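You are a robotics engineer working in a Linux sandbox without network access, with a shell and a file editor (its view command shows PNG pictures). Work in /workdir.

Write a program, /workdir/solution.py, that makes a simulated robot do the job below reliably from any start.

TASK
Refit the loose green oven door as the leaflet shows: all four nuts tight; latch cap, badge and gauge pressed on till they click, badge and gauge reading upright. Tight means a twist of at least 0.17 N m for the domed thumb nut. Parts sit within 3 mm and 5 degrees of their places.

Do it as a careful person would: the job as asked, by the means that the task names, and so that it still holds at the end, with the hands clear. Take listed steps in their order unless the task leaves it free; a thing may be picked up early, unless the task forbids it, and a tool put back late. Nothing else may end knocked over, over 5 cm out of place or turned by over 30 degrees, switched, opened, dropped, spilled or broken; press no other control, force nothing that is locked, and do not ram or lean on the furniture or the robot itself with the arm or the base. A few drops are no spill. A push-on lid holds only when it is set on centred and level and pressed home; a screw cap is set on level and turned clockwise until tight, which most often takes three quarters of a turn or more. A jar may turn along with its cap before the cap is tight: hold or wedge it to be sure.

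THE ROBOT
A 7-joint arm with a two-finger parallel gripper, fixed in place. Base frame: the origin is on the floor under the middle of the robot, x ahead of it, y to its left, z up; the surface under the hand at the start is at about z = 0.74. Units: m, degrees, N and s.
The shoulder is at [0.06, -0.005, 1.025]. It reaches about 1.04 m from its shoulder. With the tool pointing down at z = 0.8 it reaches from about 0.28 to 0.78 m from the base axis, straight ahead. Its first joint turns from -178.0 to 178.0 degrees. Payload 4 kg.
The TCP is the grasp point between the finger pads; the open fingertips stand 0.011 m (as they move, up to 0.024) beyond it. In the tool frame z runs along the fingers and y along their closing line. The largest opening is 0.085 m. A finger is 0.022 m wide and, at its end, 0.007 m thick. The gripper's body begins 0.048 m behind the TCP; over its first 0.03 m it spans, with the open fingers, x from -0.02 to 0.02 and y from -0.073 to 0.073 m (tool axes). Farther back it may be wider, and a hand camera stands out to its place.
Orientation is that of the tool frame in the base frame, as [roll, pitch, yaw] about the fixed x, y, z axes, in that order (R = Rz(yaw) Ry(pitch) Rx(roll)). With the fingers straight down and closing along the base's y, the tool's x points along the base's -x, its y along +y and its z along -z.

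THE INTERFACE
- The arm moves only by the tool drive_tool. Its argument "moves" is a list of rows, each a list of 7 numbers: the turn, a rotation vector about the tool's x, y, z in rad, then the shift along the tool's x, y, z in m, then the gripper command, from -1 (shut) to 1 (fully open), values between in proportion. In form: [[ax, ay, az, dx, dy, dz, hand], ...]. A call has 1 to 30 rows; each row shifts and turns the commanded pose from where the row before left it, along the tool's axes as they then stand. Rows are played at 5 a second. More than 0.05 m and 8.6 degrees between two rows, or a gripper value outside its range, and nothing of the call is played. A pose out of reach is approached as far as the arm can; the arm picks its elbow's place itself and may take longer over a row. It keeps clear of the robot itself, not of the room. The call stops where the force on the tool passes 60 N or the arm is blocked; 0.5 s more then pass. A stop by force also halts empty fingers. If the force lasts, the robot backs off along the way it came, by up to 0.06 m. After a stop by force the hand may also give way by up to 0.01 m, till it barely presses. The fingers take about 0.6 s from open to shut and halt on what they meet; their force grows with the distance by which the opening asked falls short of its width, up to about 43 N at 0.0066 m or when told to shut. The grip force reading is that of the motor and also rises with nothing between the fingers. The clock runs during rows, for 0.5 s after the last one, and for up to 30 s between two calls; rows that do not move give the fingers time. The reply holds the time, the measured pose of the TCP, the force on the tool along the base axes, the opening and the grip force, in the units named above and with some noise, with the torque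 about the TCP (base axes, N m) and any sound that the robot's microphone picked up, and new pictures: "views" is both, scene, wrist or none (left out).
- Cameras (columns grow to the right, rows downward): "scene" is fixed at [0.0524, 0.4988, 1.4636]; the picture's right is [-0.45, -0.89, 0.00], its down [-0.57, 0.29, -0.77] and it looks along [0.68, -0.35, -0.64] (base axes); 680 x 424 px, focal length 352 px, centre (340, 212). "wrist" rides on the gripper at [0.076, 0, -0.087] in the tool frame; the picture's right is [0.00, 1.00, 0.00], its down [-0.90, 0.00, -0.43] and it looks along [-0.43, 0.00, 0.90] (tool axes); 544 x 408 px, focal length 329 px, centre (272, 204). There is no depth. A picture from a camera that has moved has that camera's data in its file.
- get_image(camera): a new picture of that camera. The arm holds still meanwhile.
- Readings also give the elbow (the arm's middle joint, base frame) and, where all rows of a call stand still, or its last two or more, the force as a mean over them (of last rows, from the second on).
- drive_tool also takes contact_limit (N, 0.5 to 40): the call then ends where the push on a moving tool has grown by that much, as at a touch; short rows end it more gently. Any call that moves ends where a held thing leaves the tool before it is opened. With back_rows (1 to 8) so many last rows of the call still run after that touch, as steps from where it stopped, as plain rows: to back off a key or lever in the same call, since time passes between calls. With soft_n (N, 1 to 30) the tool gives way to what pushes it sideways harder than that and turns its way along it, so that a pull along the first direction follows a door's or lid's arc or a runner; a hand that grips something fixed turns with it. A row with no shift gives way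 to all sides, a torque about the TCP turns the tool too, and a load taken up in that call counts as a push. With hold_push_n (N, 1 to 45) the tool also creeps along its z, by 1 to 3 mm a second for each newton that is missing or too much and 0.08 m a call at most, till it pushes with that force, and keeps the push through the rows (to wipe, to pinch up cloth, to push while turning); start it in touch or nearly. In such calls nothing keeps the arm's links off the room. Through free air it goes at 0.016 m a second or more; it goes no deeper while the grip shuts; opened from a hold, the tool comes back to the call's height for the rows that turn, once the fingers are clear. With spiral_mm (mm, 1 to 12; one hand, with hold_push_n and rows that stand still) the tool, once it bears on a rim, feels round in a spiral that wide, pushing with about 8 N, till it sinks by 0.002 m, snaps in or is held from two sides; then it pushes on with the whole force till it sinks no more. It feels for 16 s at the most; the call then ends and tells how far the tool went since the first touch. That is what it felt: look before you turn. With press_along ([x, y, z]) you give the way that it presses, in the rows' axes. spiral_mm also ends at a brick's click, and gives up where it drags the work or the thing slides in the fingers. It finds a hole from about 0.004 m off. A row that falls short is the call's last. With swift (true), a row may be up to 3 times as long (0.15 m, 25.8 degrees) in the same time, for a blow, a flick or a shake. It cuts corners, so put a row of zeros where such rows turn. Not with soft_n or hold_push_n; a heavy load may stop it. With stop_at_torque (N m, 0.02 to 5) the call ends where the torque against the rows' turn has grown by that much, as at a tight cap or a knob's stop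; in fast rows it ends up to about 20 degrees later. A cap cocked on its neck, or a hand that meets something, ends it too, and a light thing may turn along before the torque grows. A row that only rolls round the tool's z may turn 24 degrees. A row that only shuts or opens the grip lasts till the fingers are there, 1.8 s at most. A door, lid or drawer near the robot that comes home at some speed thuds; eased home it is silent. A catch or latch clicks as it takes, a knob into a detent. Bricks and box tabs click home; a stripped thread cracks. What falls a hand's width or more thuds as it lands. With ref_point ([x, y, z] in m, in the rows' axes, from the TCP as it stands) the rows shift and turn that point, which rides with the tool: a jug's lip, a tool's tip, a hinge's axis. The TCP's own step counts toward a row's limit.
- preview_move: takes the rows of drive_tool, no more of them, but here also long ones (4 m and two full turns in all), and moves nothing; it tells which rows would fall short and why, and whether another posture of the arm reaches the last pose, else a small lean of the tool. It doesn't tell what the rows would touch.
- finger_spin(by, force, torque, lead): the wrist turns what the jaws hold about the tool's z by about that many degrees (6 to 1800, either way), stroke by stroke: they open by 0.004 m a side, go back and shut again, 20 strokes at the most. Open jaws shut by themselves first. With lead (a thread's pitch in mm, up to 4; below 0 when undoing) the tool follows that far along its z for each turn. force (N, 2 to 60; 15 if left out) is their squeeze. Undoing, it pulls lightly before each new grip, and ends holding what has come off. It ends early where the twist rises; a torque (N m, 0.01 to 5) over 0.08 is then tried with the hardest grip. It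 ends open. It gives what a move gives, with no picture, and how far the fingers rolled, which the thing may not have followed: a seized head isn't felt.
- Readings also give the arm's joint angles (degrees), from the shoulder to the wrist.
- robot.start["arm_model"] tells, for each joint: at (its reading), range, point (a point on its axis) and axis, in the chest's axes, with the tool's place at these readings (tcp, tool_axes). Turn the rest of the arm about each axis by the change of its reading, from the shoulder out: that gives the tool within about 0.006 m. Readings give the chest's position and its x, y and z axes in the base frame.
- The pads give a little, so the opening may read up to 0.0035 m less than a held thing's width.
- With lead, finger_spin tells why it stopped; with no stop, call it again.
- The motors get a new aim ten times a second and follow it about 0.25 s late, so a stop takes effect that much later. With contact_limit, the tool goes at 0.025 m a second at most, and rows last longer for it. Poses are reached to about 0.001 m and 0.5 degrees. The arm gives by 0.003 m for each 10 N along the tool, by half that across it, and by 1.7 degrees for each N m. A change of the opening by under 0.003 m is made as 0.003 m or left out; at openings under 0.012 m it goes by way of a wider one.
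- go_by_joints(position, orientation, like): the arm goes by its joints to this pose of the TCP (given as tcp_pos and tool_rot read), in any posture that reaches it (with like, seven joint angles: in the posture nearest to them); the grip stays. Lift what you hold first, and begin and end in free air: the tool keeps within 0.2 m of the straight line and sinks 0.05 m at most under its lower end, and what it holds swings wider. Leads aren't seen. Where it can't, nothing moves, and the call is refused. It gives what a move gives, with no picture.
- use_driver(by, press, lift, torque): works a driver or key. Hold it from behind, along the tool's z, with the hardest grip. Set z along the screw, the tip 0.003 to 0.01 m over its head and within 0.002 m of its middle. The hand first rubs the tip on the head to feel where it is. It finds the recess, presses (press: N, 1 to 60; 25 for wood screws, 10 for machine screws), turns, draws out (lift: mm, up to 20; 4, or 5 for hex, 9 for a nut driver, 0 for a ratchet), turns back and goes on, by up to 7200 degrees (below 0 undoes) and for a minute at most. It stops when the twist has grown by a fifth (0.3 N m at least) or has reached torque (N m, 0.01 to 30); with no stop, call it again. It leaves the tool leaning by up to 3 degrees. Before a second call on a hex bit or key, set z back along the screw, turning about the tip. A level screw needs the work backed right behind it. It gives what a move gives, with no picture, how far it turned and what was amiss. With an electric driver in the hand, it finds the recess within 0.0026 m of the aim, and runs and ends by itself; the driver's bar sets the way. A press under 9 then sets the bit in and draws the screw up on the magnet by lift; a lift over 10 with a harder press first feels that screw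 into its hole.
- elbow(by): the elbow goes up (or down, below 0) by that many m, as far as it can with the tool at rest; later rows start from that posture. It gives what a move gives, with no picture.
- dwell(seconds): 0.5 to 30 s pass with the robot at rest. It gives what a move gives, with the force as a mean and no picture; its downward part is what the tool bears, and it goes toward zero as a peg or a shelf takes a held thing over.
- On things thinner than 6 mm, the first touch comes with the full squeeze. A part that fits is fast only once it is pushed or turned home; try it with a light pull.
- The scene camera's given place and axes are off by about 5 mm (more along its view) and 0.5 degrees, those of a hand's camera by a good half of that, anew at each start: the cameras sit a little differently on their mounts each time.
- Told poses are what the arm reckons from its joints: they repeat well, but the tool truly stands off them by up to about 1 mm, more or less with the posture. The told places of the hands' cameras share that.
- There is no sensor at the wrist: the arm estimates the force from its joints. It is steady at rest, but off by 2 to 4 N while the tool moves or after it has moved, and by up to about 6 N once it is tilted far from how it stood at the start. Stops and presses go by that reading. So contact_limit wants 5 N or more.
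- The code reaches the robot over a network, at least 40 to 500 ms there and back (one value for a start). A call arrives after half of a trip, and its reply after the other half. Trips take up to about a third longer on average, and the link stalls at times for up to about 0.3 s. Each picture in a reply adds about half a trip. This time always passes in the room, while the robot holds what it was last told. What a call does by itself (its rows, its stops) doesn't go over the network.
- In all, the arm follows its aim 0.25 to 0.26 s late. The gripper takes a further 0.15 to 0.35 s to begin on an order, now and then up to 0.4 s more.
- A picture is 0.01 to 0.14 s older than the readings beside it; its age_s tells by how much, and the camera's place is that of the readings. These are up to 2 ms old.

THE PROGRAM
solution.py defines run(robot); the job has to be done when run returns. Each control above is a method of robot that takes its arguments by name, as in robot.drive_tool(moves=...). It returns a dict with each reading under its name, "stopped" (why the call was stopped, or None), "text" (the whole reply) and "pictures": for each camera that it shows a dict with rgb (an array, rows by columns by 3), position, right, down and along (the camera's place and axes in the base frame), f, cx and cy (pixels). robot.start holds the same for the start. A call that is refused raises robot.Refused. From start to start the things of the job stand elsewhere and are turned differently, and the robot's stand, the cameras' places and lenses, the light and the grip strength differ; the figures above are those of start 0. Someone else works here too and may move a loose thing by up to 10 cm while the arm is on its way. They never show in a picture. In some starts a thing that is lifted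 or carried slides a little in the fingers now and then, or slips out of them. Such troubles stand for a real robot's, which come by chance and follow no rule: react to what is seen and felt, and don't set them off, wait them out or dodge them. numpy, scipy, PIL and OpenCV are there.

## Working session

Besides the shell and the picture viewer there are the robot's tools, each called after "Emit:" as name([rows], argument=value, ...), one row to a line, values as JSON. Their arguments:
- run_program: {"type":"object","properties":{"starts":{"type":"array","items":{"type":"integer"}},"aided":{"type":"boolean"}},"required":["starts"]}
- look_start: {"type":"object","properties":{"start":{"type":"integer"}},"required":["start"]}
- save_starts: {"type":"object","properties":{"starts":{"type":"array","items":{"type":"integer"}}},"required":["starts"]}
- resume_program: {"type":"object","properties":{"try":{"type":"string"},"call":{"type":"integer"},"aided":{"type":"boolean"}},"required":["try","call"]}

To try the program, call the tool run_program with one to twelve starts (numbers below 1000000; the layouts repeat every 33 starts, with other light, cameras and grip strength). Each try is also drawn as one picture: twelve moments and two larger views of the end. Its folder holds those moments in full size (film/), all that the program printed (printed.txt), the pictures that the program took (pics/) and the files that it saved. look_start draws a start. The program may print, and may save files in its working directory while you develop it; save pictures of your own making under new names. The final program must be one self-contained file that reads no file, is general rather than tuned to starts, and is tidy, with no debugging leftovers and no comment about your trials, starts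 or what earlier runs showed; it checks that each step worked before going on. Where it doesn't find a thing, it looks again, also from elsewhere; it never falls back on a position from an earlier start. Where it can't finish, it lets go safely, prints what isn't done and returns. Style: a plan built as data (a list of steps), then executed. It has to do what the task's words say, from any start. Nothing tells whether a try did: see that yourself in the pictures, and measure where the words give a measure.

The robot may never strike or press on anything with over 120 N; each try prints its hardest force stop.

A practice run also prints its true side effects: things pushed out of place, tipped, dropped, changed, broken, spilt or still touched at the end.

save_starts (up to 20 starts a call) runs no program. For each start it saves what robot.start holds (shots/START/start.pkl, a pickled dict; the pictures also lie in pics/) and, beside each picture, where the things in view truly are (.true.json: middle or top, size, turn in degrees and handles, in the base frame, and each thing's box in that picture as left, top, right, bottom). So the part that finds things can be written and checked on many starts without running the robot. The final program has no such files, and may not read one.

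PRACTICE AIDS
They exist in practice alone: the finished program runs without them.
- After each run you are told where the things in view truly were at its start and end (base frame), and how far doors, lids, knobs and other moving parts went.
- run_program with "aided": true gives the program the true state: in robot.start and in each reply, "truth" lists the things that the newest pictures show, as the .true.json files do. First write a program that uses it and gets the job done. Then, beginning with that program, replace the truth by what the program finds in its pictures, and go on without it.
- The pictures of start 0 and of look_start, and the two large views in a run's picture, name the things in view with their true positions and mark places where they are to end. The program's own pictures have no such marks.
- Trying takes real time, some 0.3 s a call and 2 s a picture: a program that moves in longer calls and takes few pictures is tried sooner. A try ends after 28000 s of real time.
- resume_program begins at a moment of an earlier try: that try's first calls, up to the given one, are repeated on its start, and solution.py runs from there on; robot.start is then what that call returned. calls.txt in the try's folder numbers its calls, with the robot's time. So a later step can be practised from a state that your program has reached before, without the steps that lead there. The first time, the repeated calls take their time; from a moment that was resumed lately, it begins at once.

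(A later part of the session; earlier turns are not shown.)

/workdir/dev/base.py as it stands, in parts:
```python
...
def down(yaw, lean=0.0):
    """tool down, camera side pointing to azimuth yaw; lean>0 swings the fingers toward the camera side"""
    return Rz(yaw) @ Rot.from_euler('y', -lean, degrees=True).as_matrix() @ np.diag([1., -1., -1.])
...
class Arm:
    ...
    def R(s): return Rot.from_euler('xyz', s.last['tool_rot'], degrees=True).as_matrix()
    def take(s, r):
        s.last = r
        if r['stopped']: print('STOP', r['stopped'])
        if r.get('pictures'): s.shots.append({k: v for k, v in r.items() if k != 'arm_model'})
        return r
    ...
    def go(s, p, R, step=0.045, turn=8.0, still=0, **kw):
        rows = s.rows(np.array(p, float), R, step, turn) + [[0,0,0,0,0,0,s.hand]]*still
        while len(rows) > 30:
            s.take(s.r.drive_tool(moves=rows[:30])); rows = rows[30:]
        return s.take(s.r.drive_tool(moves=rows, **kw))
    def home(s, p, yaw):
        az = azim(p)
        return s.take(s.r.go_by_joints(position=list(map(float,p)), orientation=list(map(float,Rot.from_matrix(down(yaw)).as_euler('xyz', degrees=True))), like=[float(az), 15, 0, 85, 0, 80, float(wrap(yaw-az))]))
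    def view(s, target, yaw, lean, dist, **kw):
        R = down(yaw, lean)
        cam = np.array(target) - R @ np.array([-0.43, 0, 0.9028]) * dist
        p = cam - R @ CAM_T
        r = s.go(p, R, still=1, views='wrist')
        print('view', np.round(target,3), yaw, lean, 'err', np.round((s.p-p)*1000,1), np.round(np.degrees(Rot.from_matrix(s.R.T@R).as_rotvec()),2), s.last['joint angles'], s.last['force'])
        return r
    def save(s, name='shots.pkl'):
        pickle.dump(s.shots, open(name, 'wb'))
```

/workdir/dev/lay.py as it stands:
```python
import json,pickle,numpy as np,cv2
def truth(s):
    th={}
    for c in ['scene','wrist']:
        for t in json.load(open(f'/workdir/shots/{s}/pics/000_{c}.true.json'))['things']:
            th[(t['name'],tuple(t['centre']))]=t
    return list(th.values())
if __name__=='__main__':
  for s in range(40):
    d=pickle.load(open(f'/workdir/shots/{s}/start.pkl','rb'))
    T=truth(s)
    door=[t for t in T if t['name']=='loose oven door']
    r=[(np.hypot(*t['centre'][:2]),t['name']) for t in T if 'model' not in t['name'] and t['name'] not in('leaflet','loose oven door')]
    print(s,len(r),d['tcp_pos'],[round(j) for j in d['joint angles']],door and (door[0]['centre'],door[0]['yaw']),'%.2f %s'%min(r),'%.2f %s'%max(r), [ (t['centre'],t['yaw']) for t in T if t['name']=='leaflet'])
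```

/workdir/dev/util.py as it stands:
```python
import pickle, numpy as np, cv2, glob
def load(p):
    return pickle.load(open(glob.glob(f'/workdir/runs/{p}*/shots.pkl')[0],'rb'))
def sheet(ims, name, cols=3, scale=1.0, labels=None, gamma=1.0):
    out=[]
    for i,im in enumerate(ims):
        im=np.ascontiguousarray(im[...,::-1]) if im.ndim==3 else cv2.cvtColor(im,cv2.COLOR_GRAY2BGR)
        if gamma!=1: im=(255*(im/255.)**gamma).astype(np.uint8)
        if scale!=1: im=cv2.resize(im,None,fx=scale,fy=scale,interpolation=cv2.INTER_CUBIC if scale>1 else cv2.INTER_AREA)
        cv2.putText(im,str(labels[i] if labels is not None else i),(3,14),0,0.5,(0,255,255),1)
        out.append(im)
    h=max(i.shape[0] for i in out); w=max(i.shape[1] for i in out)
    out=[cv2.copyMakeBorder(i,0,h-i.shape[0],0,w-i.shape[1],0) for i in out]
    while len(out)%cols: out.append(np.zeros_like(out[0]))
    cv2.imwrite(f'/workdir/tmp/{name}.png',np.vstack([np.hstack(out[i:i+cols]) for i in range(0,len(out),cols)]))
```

View /workdir/tmp/c.png

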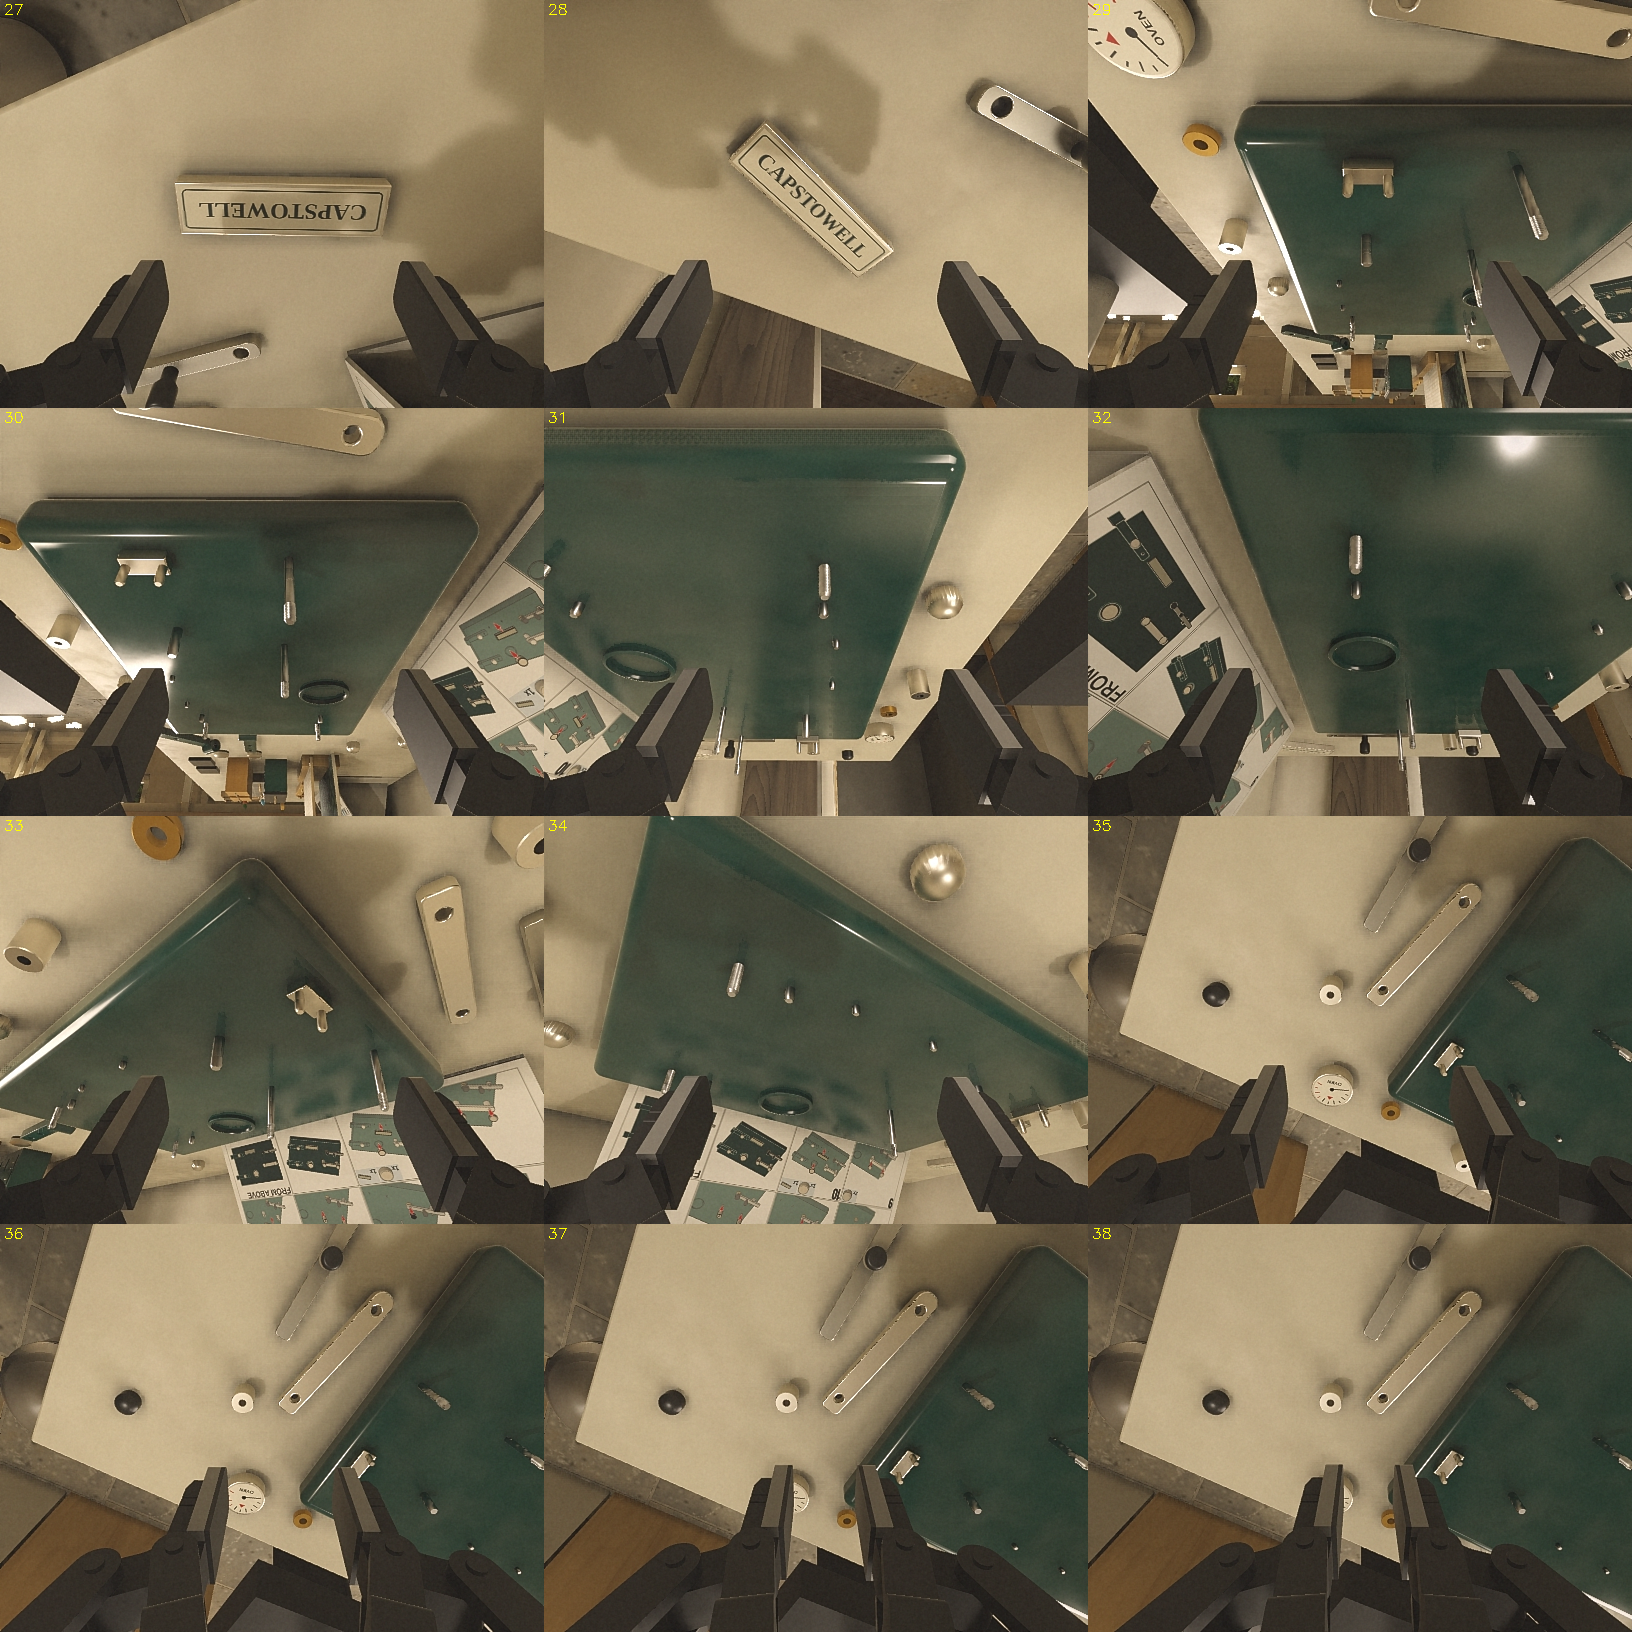

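```bash
cd /workdir; ls . dev runs; cd dev; python3 - <<'E'
from util import *
S=load('006')
for i,s in enumerate(S):
    g=[t for t in s['truth'] if t['name']=='heat gauge']
    print(i,s['t'],s['tcp_pos'],g and (g[0]['centre'],g[0]['yaw']))
p=S[5]['pictures']['wrist']
from scipy.spatial.transform import Rotation as Rot
for s in S[:6]:
    p=s['pictures']['wrist']; R=Rot.from_euler('xyz',s['tool_rot'],degrees=True).as_matrix()
    print(np.round(R.T@(p['position']-s['tcp_pos']),5),np.round(R.T@p['right'],4),np.round(R.T@p['down'],4),np.round(R.T@p['along'],4),p['f'],p['age_s'])
import pickle
for k in range(8):
    s=pickle.load(open(f'../shots/{k}/start.pkl','rb'))
    p=s['pictures']['wrist']; R=Rot.from_euler('xyz',s['tool_rot'],degrees=True).as_matrix()
    print(k,np.round(R.T@(p['position']-s['tcp_pos']),5),np.round(R.T@p['right'],4),np.round(R.T@p['down'],4),np.round(R.T@p['along'],4),p['f'],p['age_s'])
E
```

```text
.:
dev
pics
runs
shots
solution.py
start0
tmp

dev:
base.py
lay.py
util.py

runs:
002_start1
004_start1
005_start8
006_start8
0 14.3 [0.415, -0.2447, 0.8052] ([0.329, 0.375, 0.749], 106.0)
1 19.4 [0.4869, -0.2439, 0.8241] ([0.329, 0.375, 0.749], 106.0)
2 25.5 [0.4459, -0.279, 0.8282] ([0.329, 0.375, 0.749], 106.0)
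3 33.6 [0.4462, -0.2398, 0.8356] ([0.329, 0.375, 0.749], 106.0)
4 42.0 [0.5998, -0.1315, 0.7986] ([0.329, 0.375, 0.749], 106.0)
5 46.8 [0.6, -0.1547, 0.8063] ([0.329, 0.375, 0.749], 106.0)
6 52.7 [0.5998, -0.1958, 0.8184] ([0.329, 0.375, 0.749], 106.0)
7 61.0 [0.3815, 0.348, 0.8075] ([0.329, 0.375, 0.749], 106.0)
8 66.2 [0.4058, 0.3613, 0.8193] ([0.329, 0.375, 0.749], 106.0)
9 71.4 [0.444, 0.3828, 0.8282] ([0.329, 0.375, 0.749], 106.0)
10 77.2 [0.3096, 0.2048, 0.8036] ([0.329, 0.375, 0.749], 106.0)
11 82.0 [0.3092, 0.2324, 0.8107] ([0.329, 0.375, 0.749], 106.0)
12 86.8 [0.2952, 0.2574, 0.8143] ([0.329, 0.375, 0.749], 106.0)
13 93.4 [0.2989, 0.3658, 0.8029] ([0.313, 0.319, 0.749], 104.0)
14 98.0 [0.3245, 0.373, 0.811] ([0.31, 0.31, 0.749], 104.0)
15 104.9 [0.3178, 0.4137, 0.8243] ([0.31, 0.31, 0.749], 104.0)
16 110.5 [0.3272, 0.431, 0.7955] ([0.31, 0.31, 0.749], 104.0)
17 115.2 [0.3417, 0.449, 0.8044] ([0.31, 0.31, 0.749], 104.0)
18 119.9 [0.3674, 0.4792, 0.8141] ([0.31, 0.31, 0.749], 104.0)
19 125.5 [0.5358, 0.328, 0.821] ([0.31, 0.31, 0.749], 104.0)
20 130.0 [0.535, 0.3606, 0.8316] ([0.31, 0.31, 0.749], 104.0)
21 134.8 [0.5361, 0.4072, 0.8372] ([0.31, 0.31, 0.749], 104.0)
22 141.7 [0.541, 0.3594, 0.8414] ([0.31, 0.31, 0.749], 104.0)
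23 147.6 [0.4747, 0.2825, 0.8235] ([0.31, 0.31, 0.749], 104.0)
24 152.2 [0.4803, 0.3174, 0.8286] ([0.31, 0.31, 0.749], 104.0)
25 157.4 [0.489, 0.3674, 0.8321] ([0.31, 0.31, 0.749], 104.0)
26 163.6 [0.6339, 0.4148, 0.7955] ([0.31, 0.31, 0.749], 104.0)
27 170.4 [0.6433, 0.4361, 0.8038] ([0.31, 0.31, 0.749], 104.0)
28 179.9 [0.6428, 0.4416, 0.8211] ([0.31, 0.31, 0.749], 104.0)
29 188.9 [0.4149, 0.2721, 0.8627] ([0.31, 0.31, 0.749], 104.0)
30 193.3 [0.495, 0.273, 0.8771] ([0.31, 0.31, 0.749], 104.0)
31 202.0 [0.4, -0.0826, 0.8576] ([0.31, 0.31, 0.749], 104.0)
32 206.1 [0.5448, -0.0635, 0.8576] ([0.31, 0.31, 0.749], 104.0)
33 215.2 [0.375, 0.2531, 0.863] ([0.31, 0.31, 0.749], 104.0)
34 229.3 [0.358, -0.0328, 0.8659] ([0.31, 0.31, 0.749], 104.0)
35 237.9 [0.4489, 0.3505, 0.951] ([0.31, 0.31, 0.749], 104.0)
36 239.6 [0.4489, 0.3505, 0.951] ([0.31, 0.31, 0.749], 104.0)
37 241.4 [0.4489, 0.3505, 0.951] ([0.31, 0.31, 0.749], 104.0)
38 243.0 [0.4489, 0.3505, 0.951] ([0.31, 0.31, 0.749], 104.0)
39 244.7 [0.4489, 0.3505, 0.951] ([0.31, 0.31, 0.749], 104.0)
40 246.5 [0.4489, 0.3505, 0.951] ([0.31, 0.31, 0.749], 104.0)
[ 0.07589  0.00052 -0.08582] [4.0e-04 1.0e+00 1.1e-03] [-9.030e-01  8.000e-04 -4.295e-01] [-4.295e-01 -9.000e-04  9.030e-01] 329.1 0.128
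[ 0.07641  0.00054 -0.08567] [3.e-04 1.e+00 8.e-04] [-9.035e-01  6.000e-04 -4.286e-01] [-4.286e-01 -5.000e-04  9.035e-01] 329.1 0.122
[ 0.07711  0.0003  -0.08577] [1.e-04 1.e+00 6.e-04] [-9.029e-01  4.000e-04 -4.297e-01] [-4.297e-01 -6.000e-04  9.029e-01] 329.1 0.135
[ 0.07595 -0.00026 -0.08563] [-6.e-04  1.e+00 -7.e-04] [-9.030e-01 -9.000e-04 -4.296e-01] [-4.296e-01  3.000e-04  9.030e-01] 329.1 0.112
[ 0.07642  0.00014 -0.08553] [-4.e-04  1.e+00  6.e-04] [-9.026e-01 -2.000e-04 -4.304e-01] [-4.304e-01 -7.000e-04  9.026e-01] 329.1 0.103
[ 0.0768   0.00022 -0.0854 ] [-2.0e-04  1.0e+00  1.9e-03] [-9.023e-01  7.000e-04 -4.310e-01] [-0.431  -0.0018  0.9023] 329.1 0.125
0 [ 0.0761   0.00015 -0.0856 ] [1.8e-03 1.0e+00 3.0e-04] [-0.9029  0.0018 -0.4299] [-4.299e-01  5.000e-04  9.029e-01] 329.1 0.038
1 [ 0.07635  0.00057 -0.08573] [-6.e-04  1.e+00  8.e-04] [-9.026e-01 -2.000e-04 -4.304e-01] [-4.304e-01 -9.000e-04  9.026e-01] 329.1 0.094
2 [ 0.0765  0.0002 -0.0854] [-3.e-04  1.e+00  6.e-04] [-0.9019  0.     -0.432 ] [-4.320e-01 -6.000e-04  9.019e-01] 329.1 0.048
3 [ 0.0762  -0.00043 -0.0859 ] [ 2.1e-03  1.0e+00 -2.0e-04] [-0.9024  0.0018 -0.4309] [-0.4309  0.0012  0.9024] 329.1 0.052
4 [ 0.07615  0.00017 -0.08577] [ 5.e-04  1.e+00 -4.e-04] [-9.022e-01  4.000e-04 -4.312e-01] [-4.312e-01  6.000e-04  9.022e-01] 329.1 0.047
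5 [ 7.58e-02  3.00e-05 -8.56e-02] [-0.      1.      0.0014] [-9.034e-01  5.000e-04 -4.288e-01] [-0.4288 -0.0012  0.9034] 329.1 0.041
6 [ 0.0763  -0.00028 -0.0856 ] [ 3.e-04  1.e+00 -6.e-04] [-0.9027  0.     -0.4303] [-4.303e-01  7.000e-04  9.027e-01] 329.1 0.102
7 [ 0.0762  0.0003 -0.0858] [ 4.0e-04  1.0e+00 -1.4e-03] [-9.025e-01 -2.000e-04 -4.306e-01] [-0.4306  0.0015  0.9025] 329.1 0.041
```

```bash
cd /workdir/dev; cat > door0.py <<'E'
import pickle, numpy as np, cv2
from lay import truth
from util import *
def proj(p, P):
    A=np.array([p['right'],p['down'],p['along']]); q=(P-p['position'])@A.T
    z=np.maximum(q[...,2],1e-3)
    return np.stack([p['f']*q[...,0]/z+p['cx']-.5,p['f']*q[...,1]/z+p['cy']-.5],-1).astype(np.float32)
def find_door(pics):
    cell=0.008
    xs=np.arange(-0.4,1.1,cell); ys=np.arange(-1.0,1.0,cell)
    X,Y=np.meshgrid(xs,ys); P=np.dstack([X,Y,np.full_like(X,0.77)])
    num=np.zeros(X.shape,np.float32); den=num.copy()
    for p in pics:
        im=cv2.GaussianBlur(p['rgb'].astype(np.float32),(0,0),1.2)+8
        g=np.log(im[...,1]/im[...,0]); 
        lum=im.mean(2); ref=np.median(g[lum>np.median(lum)])
        g=np.clip((g-ref-0.03)/0.12,0,1).astype(np.float32)
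        uv=proj(p,P)
        num+=cv2.remap(g,uv,None,cv2.INTER_LINEAR); den+=cv2.remap(np.ones_like(g),uv,None,cv2.INTER_LINEAR)
    G=np.where(den>0.5,num/np.maximum(den,.5),0.3).astype(np.float32)
    k=np.arange(-36,37)*cell; U,V=np.meshgrid(k,k); best=(-1,)
    for yaw in range(0,180,3):
        c,s=np.cos(np.radians(yaw)),np.sin(np.radians(yaw))
        d=np.maximum(abs(U*c+V*s)-0.195,abs(-U*s+V*c)-0.135)
        a=(d<0).astype(np.float32); b=((d>0)&(d<0.03)).astype(np.float32)
        R=cv2.filter2D(G,-1,a/a.sum()-0.6*b/b.sum())
        i=np.unravel_index(R.argmax(),R.shape)
        if R[i]>best[0]: best=(R[i],X[i],Y[i],yaw-180)
    return best,G
if __name__=='__main__':
  ims=[];doors={}
  for s in range(40):
    d=pickle.load(open(f'/workdir/shots/{s}/start.pkl','rb'))
    b,G=find_door([d['pictures']['scene']])
    door=[(t['centre'],t['yaw']) for t in truth(s) if t['name']=='loose oven door']
    print(s,np.round(b,3),door); ims.append((G*255).astype(np.uint8)); doors[s]=b
  sheet(ims,'a',10); pickle.dump(doors,open('doors.pkl','wb'))
E
python3 door0.py; python3 - <<'E'
import pickle,numpy as np,cv2
from lay import truth
D=pickle.load(open('doors.pkl','rb'))
im=np.full((800,1400,3),255,np.uint8)
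def px(u,v): return (int(700+u*1200),int(450-v*1200))
cv2.rectangle(im,px(-.195,.135),px(.195,-.135),(0,100,0),2)
names={}
for s in range(33):
    _,x,y,yaw=D[s]; yaw=round(yaw/45)*45; c,sn=np.cos(np.radians(yaw)),np.sin(np.radians(yaw))
    for t in truth(s):
        if t['name']=='loose oven door': x,y=t['centre'][:2]
    for t in truth(s):
        if t['name']=='loose oven door': continue
        dx,dy=t['centre'][0]-x,t['centre'][1]-y; u,v=dx*c+dy*sn,-dx*sn+dy*c
        k=names.setdefault(t['name'],len(names)); col=tuple(int(q) for q in cv2.applyColorMap(np.uint8([[k*22]]),cv2.COLORMAP_TURBO)[0,0])
        a=np.radians(t['yaw']-yaw); L=t['size'][0]/2
        if L>0.04: cv2.line(im,px(u-L*np.cos(a),v-L*np.sin(a)),px(u+L*np.cos(a),v+L*np.sin(a)),col,2)
        else: cv2.circle(im,px(u,v),int(L*1200),col,2)
for n,k in names.items(): cv2.putText(im,n,(10,20+k*18),0,0.55,tuple(int(q) for q in cv2.applyColorMap(np.uint8([[k*22]]),cv2.COLORMAP_TURBO)[0,0]),2)
for u in np.arange(-.5,.55,.1): cv2.putText(im,'%.1f'%u,px(u-.012,-.28),0,.5,0)
for v in np.arange(-.2,.35,.1): cv2.putText(im,'%.1f'%v,px(.53,v),0,.5,0)
cv2.imwrite('../tmp/b.png',im)
E
```

```text
0 [ 8.12e-01  6.16e-01  3.20e-02 -8.70e+01] [([0.625, 0.02, 0.78], -90.0)]
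1 [ 8.84e-01  4.64e-01 -3.20e-02 -9.00e+01] [([0.475, -0.03, 0.78], -90.0)]
2 [ 8.99e-01  4.56e-01  8.00e-02 -9.00e+01] [([0.475, 0.07, 0.78], -90.0)]
3 [  0.891   0.408   0.336 -45.   ] []
4 [ 8.68e-01  5.76e-01 -2.40e-02 -9.00e+01] []
5 [  0.918   0.424   0.392 -45.   ] [([0.428, 0.385, 0.78], -45.0)]
6 [  0.904   0.392   0.352 -45.   ] []
7 [ 8.84e-01  4.16e-01 -1.60e-02 -9.00e+01] []
8 [ 8.21e-01  4.72e-01  6.40e-02 -9.00e+01] [([0.475, 0.07, 0.78], -90.0)]
9 [  0.936   0.456   0.352 -45.   ] []
10 [ 9.65e-01  4.24e-01 -8.80e-02 -9.00e+01] [([0.425, -0.08, 0.78], -90.0)]
11 [  0.922   0.392   0.424 -45.   ] []
12 [ 9.08e-01  4.72e-01 -7.20e-02 -9.00e+01] [([0.475, -0.08, 0.78], -90.0)]
13 [  0.937   0.424   0.392 -45.   ] [([0.428, 0.385, 0.78], -45.0)]
14 [ 9.28e-01  4.72e-01  7.20e-02 -9.00e+01] [([0.475, 0.07, 0.78], -90.0)]
15 [  0.921   0.416  -0.104 -90.   ] [([0.425, -0.08, 0.78], -90.0)]
16 [  0.901   0.504   0.128 -90.   ] [([0.525, 0.12, 0.78], -90.0)]
17 [ 9.01e-01  5.04e-01  8.00e-02 -9.00e+01] []
18 [  0.849   0.464   0.32  -45.   ] []
19 [ 8.28e-01  4.64e-01  7.20e-02 -9.00e+01] [([0.475, 0.07, 0.78], -90.0)]
20 [ 8.17e-01  4.80e-01 -8.00e-02 -9.00e+01] [([0.475, -0.08, 0.78], -90.0)]
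21 [ 9.37e-01  4.80e-01  6.40e-02 -9.00e+01] [([0.475, 0.07, 0.78], -90.0)]
22 [ 9.35e-01  4.16e-01  1.60e-02 -9.00e+01] [([0.425, 0.02, 0.78], -90.0)]
23 [  0.959   0.456   0.424 -45.   ] [([0.463, 0.421, 0.78], -45.0)]
24 [ 8.99e-01  4.80e-01  2.40e-02 -9.00e+01] [([0.475, 0.02, 0.78], -90.0)]
25 [  0.951   0.432   0.384 -45.   ] [([0.428, 0.385, 0.78], -45.0)]
26 [ 9.32e-01  4.72e-01 -4.00e-02 -9.00e+01] [([0.475, -0.03, 0.78], -90.0)]
27 [  0.942   0.392   0.416 -45.   ] [([0.393, 0.421, 0.78], -45.0)]
28 [  0.951   0.328   0.432 -45.   ] [([0.322, 0.421, 0.78], -45.0)]
29 [  0.946   0.384   0.352 -45.   ] [([0.393, 0.35, 0.78], -45.0)]
30 [ 9.03e-01  4.08e-01 -1.60e-02 -9.00e+01] [([0.425, -0.03, 0.78], -90.0)]
31 [ 9.06e-01  4.64e-01 -3.20e-02 -9.00e+01] [([0.475, -0.03, 0.78], -90.0)]
32 [  0.892   0.312   0.456 -45.   ] [([0.322, 0.491, 0.78], -45.0)]
33 [ 9.40e-01  6.24e-01  8.00e-03 -9.00e+01] []
34 [ 8.99e-01  4.72e-01 -2.40e-02 -9.00e+01] [([0.475, -0.03, 0.78], -90.0)]
35 [ 9.39e-01  4.64e-01  6.40e-02 -9.00e+01] []
36 [  0.905   0.424   0.32  -45.   ] []
37 [ 8.14e-01  5.84e-01 -3.20e-02 -8.70e+01] [([0.575, -0.03, 0.78], -90.0)]
38 [  0.96    0.432   0.384 -45.   ] [([0.428, 0.385, 0.78], -45.0)]
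39 [  0.934   0.392   0.344 -45.   ] []
```

View /workdir/tmp/b.png

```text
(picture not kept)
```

```bash
cd /workdir; cat dev/base.py > solution.py; cat >> solution.py <<'E'

def run(robot):
    a = Arm(robot)
    T = {}
    for t in robot.start['truth']: T.setdefault(t['name'], []).append(t)
    c = np.array(T['loose oven door'][0]['centre']); c[2] = 0.77
    a.home([c[0]-0.05, c[1], 1.08], 0)
    g = np.array(T['name badge'][0]['centre'])
    a.go([0.60, 0.40, 0.95], down(0))
    a.go([0.60, 0.40, 0.87], down(0), still=2, views='wrist')
    for d in [(.0005,0,0)]*3+[(0,.0005,0)]*3+[(.003,0,0),(0,.003,0),(-.003,0,0),(0,-.003,0),(0,0,0),(0,0,-0.03),(0,0,0.03)]:
        r = a.take(robot.drive_tool(moves=[[0,0,0,*d,1]]+([[0,0,0,0,0,0,1]] if d[2] else []), views='wrist'))
        print(d, r['t'], r['tcp_pos'], r['tool_rot'], r['pictures']['wrist']['position'])
    a.hand = -0.55
    a.go([0.47, 0.07, 0.87], down(0))
    a.go([0.47, 0.07, 0.805], down(0), still=2)
    print(a.last['text'])
    r = a.take(robot.drive_tool(moves=[[0,0,0,0,0,0.002,a.hand]]*12, contact_limit=6)); print(r['text'])
    r = a.take(robot.dwell(seconds=0.5)); print(r['text'])
    r = a.take(robot.drive_tool(moves=[[0,0,0,0,0,0,a.hand]]*6, hold_push_n=10)); print(r['text'])
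    r = a.take(robot.drive_tool(moves=[[0,0,0,0,0,0,a.hand]]*6, hold_push_n=30)); print(r['text'])
    r = a.take(robot.drive_tool(moves=[[0,0,0,0,0,-0.02,a.hand]])); print(r['text'])
    a.hand = 0.1
    a.go([0.47, 0.07, 0.805], down(0), still=2)
    r = a.take(robot.drive_tool(moves=[[0,0,0,0,0,0.005,a.hand]]*6, contact_limit=6)); print(r['text'])
    a.go([0.47, 0.07, 0.85], down(0))
    a.hand = 1
    g = [t for t in a.shots[-1]['truth'] if t['name']=='heat gauge'][0]['centre']
    a.go([g[0],g[1],0.88], down(16))
    for v in [(16,25,0.19),(16,0,0.19),(16,-20,0.19)]:
        g = [t for t in a.shots[-1]['truth'] if t['name']=='heat gauge'][0]['centre']
        a.view(g, *v)
    a.go(a.p+[0,0,0.1], a.R)
    a.save()
E
```

```text
(no output)
```

Emit:
run_program(starts=[8], aided=true)

```text
start 8: the program ran to its end; ended at 57 s after 31 calls; force stops 0; side effects: none; picture: runs/007_start8/film.png
truly, at the start (base frame, m): hinge strap middle [0.33, -0.236, 0.751], turned -43.0 degrees; hinge strap middle [0.446, -0.245, 0.751], turned 89.0 degrees; handle pillar middle [0.297, 0.129, 0.753], turned 177.0 degrees; handle pillar middle [0.408, 0.363, 0.753], turned -59.0 degrees; handle bar middle [0.48, 0.312, 0.745], turned -10.0 degrees; latch bush middle [0.309, 0.235, 0.744], turned -160.0 degrees; latch bar middle [0.536, 0.359, 0.757], turned -1.0 degrees; domed thumb nut middle [0.731, -0.243, 0.749], turned 159.0 degrees; domed thumb nut middle [0.644, -0.281, 0.749], turned -27.0 degrees; domed thumb nut middle [0.6, -0.162, 0.749], turned 162.0 degrees; domed thumb nut middle [0.31, -0.001, 0.749], turned 146.0 degrees; latch cap middle [0.346, 0.455, 0.747], turned 2.0 degrees; name badge middle [0.646, 0.443, 0.745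], turned 159.0 degrees; heat gauge middle [0.329, 0.375, 0.749], turned 106.0 degrees; loose oven door middle [0.475, 0.07, 0.78], turned -90.0 degrees; leaflet middle [0.743, 0.119, 0.873], turned -90.0 degrees
truly, at the end (base frame, m): hinge strap middle [0.33, -0.236, 0.751], turned -43.0 degrees; hinge strap middle [0.446, -0.245, 0.751], turned 89.0 degrees; handle pillar middle [0.297, 0.129, 0.753], turned 177.0 degrees; handle pillar middle [0.408, 0.363, 0.753], turned -59.0 degrees; handle bar middle [0.48, 0.312, 0.745], turned -10.0 degrees; latch bush middle [0.309, 0.235, 0.744], turned -160.0 degrees; latch bar middle [0.536, 0.359, 0.757], turned -1.0 degrees; domed thumb nut middle [0.731, -0.243, 0.749], turned 159.0 degrees; domed thumb nut middle [0.644, -0.281, 0.749], turned -27.0 degrees; domed thumb nut middle [0.6, -0.162, 0.749], turned 162.0 degrees; domed thumb nut middle [0.31, -0.001, 0.749], turned 146.0 degrees; latch cap middle [0.346, 0.455, 0.747], turned 2.0 degrees; name badge middle [0.646, 0.443, 0.745], turned 159.0 degrees; heat gauge middle [0.329, 0.375, 0.749], turned 106.0 degrees; loose oven door middle [0.475, 0.07, 0.78], turned -90.0 degrees
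st axes: [[1.0, 0.0, 0.0], [0.0, 1.0, 0.0], [0.0, 0.0, 1.0]]
t: 38.2
tcp_pos: [0.4705, 0.0709, 0.7987]
tool_rot: [-180.0, -0.1, 0.1]
force: [-2.9, 0.2, 9.9]
mean force: [-2.74, 0.21, 9.22]
ft_torque: [0.05, -0.12, 0.37]
grip_width: 0.0193
grip_force: 0.0
joint angles: [5.8, 35.3, -5.4, 111.1, 5.6, 33.8, -14.8]
elbow: [0.3019, 0.019, 1.369]
joints allow a turn about the tool's z of: [230.0, -250.0]
chest position: [-0.0001, -0.0001, 1.0248]
chest axes: [[1.0, 0.0, 0.0002], [0.0, 1.0, 0.0], [-0.0002, 0.0, 1.0]]
t: 40.2
tcp_pos: [0.4705, 0.0711, 0.7986]
tool_rot: [179.9, -0.2, 0.1]
force: [-8.3, -0.3, 32.2]
mean force: [-6.37, 0.17, 27.87]
ft_torque: [-0.08, -0.26, 0.41]
grip_width: 0.0196
grip_force: 2.3
joint angles: [6.0, 35.3, -5.2, 111.0, 5.7, 33.8, -14.9]
elbow: [0.302, 0.0201, 1.369]
joints allow a turn about the tool's z of: [230.0, -250.0]
chest position: [-0.0006, -0.0001, 1.0247]
chest axes: [[1.0, 0.0, 0.0006], [0.0, 1.0, 0.0001], [-0.0006, -0.0001, 1.0]]
t: 41.1
tcp_pos: [0.47, 0.0709, 0.8051]
tool_rot: [179.9, -0.2, 0.1]
force: [-1.3, -0.6, -2.3]
ft_torque: [0.19, -0.24, 0.05]
grip_width: 0.0193
grip_force: 0.1
joint angles: [5.9, 34.4, -5.4, 110.9, 5.5, 34.7, -14.8]
elbow: [0.297, 0.019, 1.372]
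joints allow a turn about the tool's z of: [230.0, -250.0]
chest position: [0.0002, 0.0001, 1.0249]
chest axes: [[1.0, 0.0, 0.0], [0.0, 1.0, 0.0], [0.0, 0.0, 1.0]]
STOP stopped in row 4: the force on the tool changed by as much as was asked; the commanded pose now lies on the row's line, as far along as the tool got
t: 44.1
tcp_pos: [0.4707, 0.0698, 0.7959]
tool_rot: [180.0, -0.2, -0.4]
force: [-0.6, -0.6, 2.1]
ft_torque: [0.06, -0.06, 0.14]
grip_width: 0.0472
grip_force: 0.1
joint angles: [6.0, 35.5, -5.1, 111.2, 5.5, 33.3, -15.1]
elbow: [0.3031, 0.02, 1.3676]
joints allow a turn about the tool's z of: [230.0, -250.0]
chest position: [0.0002, 0.0001, 1.0249]
chest axes: [[1.0, 0.0, 0.0], [0.0, 1.0, 0.0], [0.0, 0.0, 1.0]]
stopped in row 4: the force on the tool changed by as much as was asked; the commanded pose now lies on the row's line, as far along as the tool got
view [0.329 0.375 0.749] 16 25 err [-1.2  0.9  0.2] [-0.3 -0.1  0. ] [89.0, 31.0, 24.4, 124.4, 33.8, 13.5, -85.5] [-1.3, 1.1, 1.4]
view [0.329 0.375 0.749] 16 0 err [ 0.   0.2 -0. ] [ 0.2  0.1 -0.2] [46.2, 36.6, -11.6, 99.1, 9.8, 45.5, -46.7] [-0.9, -0.3, 0.4]
view [0.329 0.375 0.749] 16 -20 err [-0.1 -0.5 -0.3] [-0.1 -0.1  0. ] [37.0, 50.9, -16.5, 75.3, 1.9, 71.9, -34.3] [-0.1, -1.4, 0.4]
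```

```bash
cd /workdir; grep -v -e chest -e elbow -e joint runs/007*/printed.txt
```

```text
(0.0005, 0, 0) 14.1 [0.5999, 0.3996, 0.8699] [-179.9, 0.1, 0.0] [0.6762 0.3988 0.9554]
(0.0005, 0, 0) 15.4 [0.6014, 0.3994, 0.8699] [-179.9, 0.1, 0.0] [0.6778 0.3988 0.9552]
(0.0005, 0, 0) 16.5 [0.6013, 0.3994, 0.8698] [-179.9, 0.1, 0.0] [0.6777 0.3989 0.9552]
(0, 0.0005, 0) 17.7 [0.6013, 0.3994, 0.8698] [-179.9, 0.1, 0.0] [0.6777 0.3989 0.9552]
(0, 0.0005, 0) 18.8 [0.602, 0.3988, 0.8701] [-179.9, 0.1, 0.0] [0.6783 0.3979 0.9554]
(0, 0.0005, 0) 19.9 [0.6011, 0.3977, 0.8696] [-179.9, 0.1, 0.0] [0.6776 0.3974 0.9551]
(0.003, 0, 0) 21.0 [0.6042, 0.3977, 0.8702] [-179.9, 0.1, 0.0] [0.6805 0.397  0.9555]
(0, 0.003, 0) 22.3 [0.6044, 0.3948, 0.8693] [-179.9, 0.1, 0.0] [0.6806 0.394  0.955 ]
(-0.003, 0, 0) 23.4 [0.6015, 0.3952, 0.87] [-179.9, 0.1, 0.0] [0.6777 0.3947 0.9554]
(0, -0.003, 0) 24.6 [0.6014, 0.3981, 0.8698] [-179.9, 0.1, 0.0] [0.6779 0.3975 0.9553]
(0, 0, 0) 25.8 [0.6016, 0.3981, 0.8699] [-179.9, 0.1, 0.0] [0.678  0.3975 0.9554]
(0, 0, -0.03) 27.2 [0.6018, 0.398, 0.9002] [-179.9, 0.1, 0.0] [0.6782 0.3976 0.9855]
(0, 0, 0.03) 28.6 [0.6012, 0.3977, 0.8692] [-179.9, 0.1, 0.0] [0.6777 0.3975 0.9548]
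t: 33.0
tcp_pos: [0.4701, 0.0705, 0.8052]
tool_rot: [179.8, 0.1, 0.1]
force: [0.4, 0.1, 1.1]
mean force: [0.1, 0.21, 0.83]
ft_torque: [-0.09, 0.04, 0.17]
grip_width: 0.0193
grip_force: 0.0
STOP stopped in row 5: the force on the tool changed by as much as was asked; the commanded pose now lies on the row's line, as far along as the tool got
t: 34.9
tcp_pos: [0.4705, 0.0707, 0.7988]
tool_rot: [179.8, 0.1, 0.1]
force: [-0.6, 0.6, 1.9]
ft_torque: [-0.06, -0.09, 0.37]
grip_width: 0.0193
grip_force: 0.0
stopped in row 5: the force on the tool changed by as much as was asked; the commanded pose now lies on the row's line, as far along as the tool got
t: 36.2
tcp_pos: [0.4706, 0.0708, 0.7988]
tool_rot: [179.8, 0.1, 0.1]
force: [-0.3, 0.6, 1.5]
mean force: [-0.4, 0.68, 1.53]
ft_torque: [-0.05, -0.09, 0.37]
grip_width: 0.0193
grip_force: 0.1
t: 38.2
tcp_pos: [0.4705, 0.0709, 0.7987]
tool_rot: [-180.0, -0.1, 0.1]
force: [-2.9, 0.2, 9.9]
mean force: [-2.74, 0.21, 9.22]
ft_torque: [0.05, -0.12, 0.37]
grip_width: 0.0193
grip_force: 0.0
t: 40.2
tcp_pos: [0.4705, 0.0711, 0.7986]
tool_rot: [179.9, -0.2, 0.1]
force: [-8.3, -0.3, 32.2]
mean force: [-6.37, 0.17, 27.87]
ft_torque: [-0.08, -0.26, 0.41]
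grip_width: 0.0196
grip_force: 2.3
t: 41.1
tcp_pos: [0.47, 0.0709, 0.8051]
tool_rot: [179.9, -0.2, 0.1]
force: [-1.3, -0.6, -2.3]
ft_torque: [0.19, -0.24, 0.05]
grip_width: 0.0193
grip_force: 0.1
STOP stopped in row 4: the force on the tool changed by as much as was asked; the commanded pose now lies on the row's line, as far along as the tool got
t: 44.1
tcp_pos: [0.4707, 0.0698, 0.7959]
tool_rot: [180.0, -0.2, -0.4]
force: [-0.6, -0.6, 2.1]
ft_torque: [0.06, -0.06, 0.14]
grip_width: 0.0472
grip_force: 0.1
stopped in row 4: the force on the tool changed by as much as was asked; the commanded pose now lies on the row's line, as far along as the tool got
view [0.329 0.375 0.749] 16 25 err [-1.2  0.9  0.2] [-0.3 -0.1  0. ] [89.0, 31.0, 24.4, 124.4, 33.8, 13.5, -85.5] [-1.3, 1.1, 1.4]
view [0.329 0.375 0.749] 16 0 err [ 0.   0.2 -0. ] [ 0.2  0.1 -0.2] [46.2, 36.6, -11.6, 99.1, 9.8, 45.5, -46.7] [-0.9, -0.3, 0.4]
view [0.329 0.375 0.749] 16 -20 err [-0.1 -0.5 -0.3] [-0.1 -0.1  0. ] [37.0, 50.9, -16.5, 75.3, 1.9, 71.9, -34.3] [-0.1, -1.4, 0.4]
```

```bash
cd /workdir/dev; python3 - <<'E'
from util import *
S=load('007')
p0=S[0]['pictures']['wrist']
def rect(p,z=0.75):
    xs=np.arange(0.59,0.70,0.0003); ys=np.arange(0.40,0.485,0.0003)
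    X,Y=np.meshgrid(xs,ys); P=np.dstack([X,Y,np.full_like(X,z)])
    A=np.array([p['right'],p['down'],p['along']]); q=(P-p['position'])@A.T
    uv=np.stack([p['f']*q[...,0]/q[...,2]+p['cx']-.5,p['f']*q[...,1]/q[...,2]+p['cy']-.5],-1).astype(np.float32)
    g=cv2.remap(p['rgb'].mean(2).astype(np.float32),uv,None,cv2.INTER_CUBIC)
    return cv2.GaussianBlur(g,(0,0),1.5)-cv2.GaussianBlur(g,(0,0),6)
r0=rect(p0)
for s in S[:14]:
    p=s['pictures']['wrist']
    W=np.eye(2,3,dtype=np.float32); cv2.findTransformECC(r0,rect(p),W,cv2.MOTION_TRANSLATION)
    print(np.round(W[:,2]*0.3,2), 'tcp',np.round((np.array(s['tcp_pos'])-S[0]['tcp_pos'])*1000,1),'cam',np.round((p['position']-p0['position'])*1000,1),p['right'],p['along'],s['tool_rot'])
sheet([s['pictures']['wrist']['rgb'][130:280,200:350] for s in S[-3:]],'a',3,4)
E
```

```text
[ 0. -0.] tcp [0. 0. 0.] cam [0. 0. 0.] [-2.0e-04 -1.0e+00 -1.8e-03] [-0.4314  0.0018 -0.9022] [-179.9, 0.1, 0.0]
[-0.21  0.2 ] tcp [0.1 0.1 0.5] cam [-0.2  0.1  0.6] [-1.0e-04 -1.0e+00 -2.2e-03] [-0.4311  0.002  -0.9023] [-179.9, 0.1, 0.0]
[-0.16  0.31] tcp [ 1.6 -0.1  0.5] cam [1.4 0.1 0.4] [ 2.0e-04 -1.0e+00 -2.1e-03] [-0.4312  0.0018 -0.9023] [-179.9, 0.1, 0.0]
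[-0.13  0.37] tcp [ 1.5 -0.1  0.4] cam [1.3 0.2 0.4] [ 3.0e-04 -1.0e+00 -2.1e-03] [-0.4311  0.0017 -0.9023] [-179.9, 0.1, 0.0]
[-0.12  0.39] tcp [ 1.5 -0.1  0.4] cam [1.3 0.2 0.4] [ 3.0e-04 -1.0e+00 -2.1e-03] [-0.4311  0.0017 -0.9023] [-179.9, 0.1, 0.0]
[-0.24  0.24] tcp [ 2.2 -0.7  0.7] cam [ 1.9 -0.8  0.6] [-3.0e-04 -1.0e+00 -2.4e-03] [-0.4312  0.0023 -0.9022] [-179.9, 0.1, 0.0]
[-0.12  0.44] tcp [ 1.3 -1.8  0.2] cam [ 1.2 -1.3  0.3] [ 1.0e-04 -1.0e+00 -2.2e-03] [-0.4311  0.0019 -0.9023] [-179.9, 0.1, 0.0]
[-0.36  0.16] tcp [ 4.4 -1.8  0.8] cam [ 4.1 -1.7  0.7] [-1.0e-04 -1.0e+00 -2.5e-03] [-0.431   0.0023 -0.9024] [-179.9, 0.1, 0.0]
[-0.01  0.15] tcp [ 4.6 -4.7 -0.1] cam [ 4.2 -4.7  0.2] [ 1.0e-04 -1.0e+00 -2.2e-03] [-0.4312  0.002  -0.9023] [-179.9, 0.1, 0.0]
[-0.36  0.1 ] tcp [ 1.7 -4.3  0.6] cam [ 1.3 -4.   0.6] [-1.0e-04 -1.0e+00 -2.4e-03] [-0.4301  0.0022 -0.9028] [-179.9, 0.1, 0.0]
[0.1 0.4] tcp [ 1.6 -1.4  0.4] cam [ 1.5 -1.2  0.5] [ 0.     -1.     -0.0015] [-0.4313  0.0013 -0.9022] [-179.9, 0.1, 0.0]
[-0.11  0.42] tcp [ 1.8 -1.4  0.5] cam [ 1.6 -1.2  0.6] [-1.0e-04 -1.0e+00 -2.1e-03] [-0.4309  0.0019 -0.9024] [-179.9, 0.1, 0.0]
[0.08 0.14] tcp [ 2.  -1.5 30.8] cam [ 1.8 -1.1 30.7] [-0.     -1.     -0.0023] [-0.4305  0.0021 -0.9026] [-179.9, 0.1, 0.0]
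[-0.23  0.4 ] tcp [ 1.4 -1.8 -0.2] cam [ 1.3 -1.2  0. ] [-4.e-04 -1.e+00 -2.e-03] [-0.4314  0.0019 -0.9022] [-179.9, 0.1, 0.0]
```

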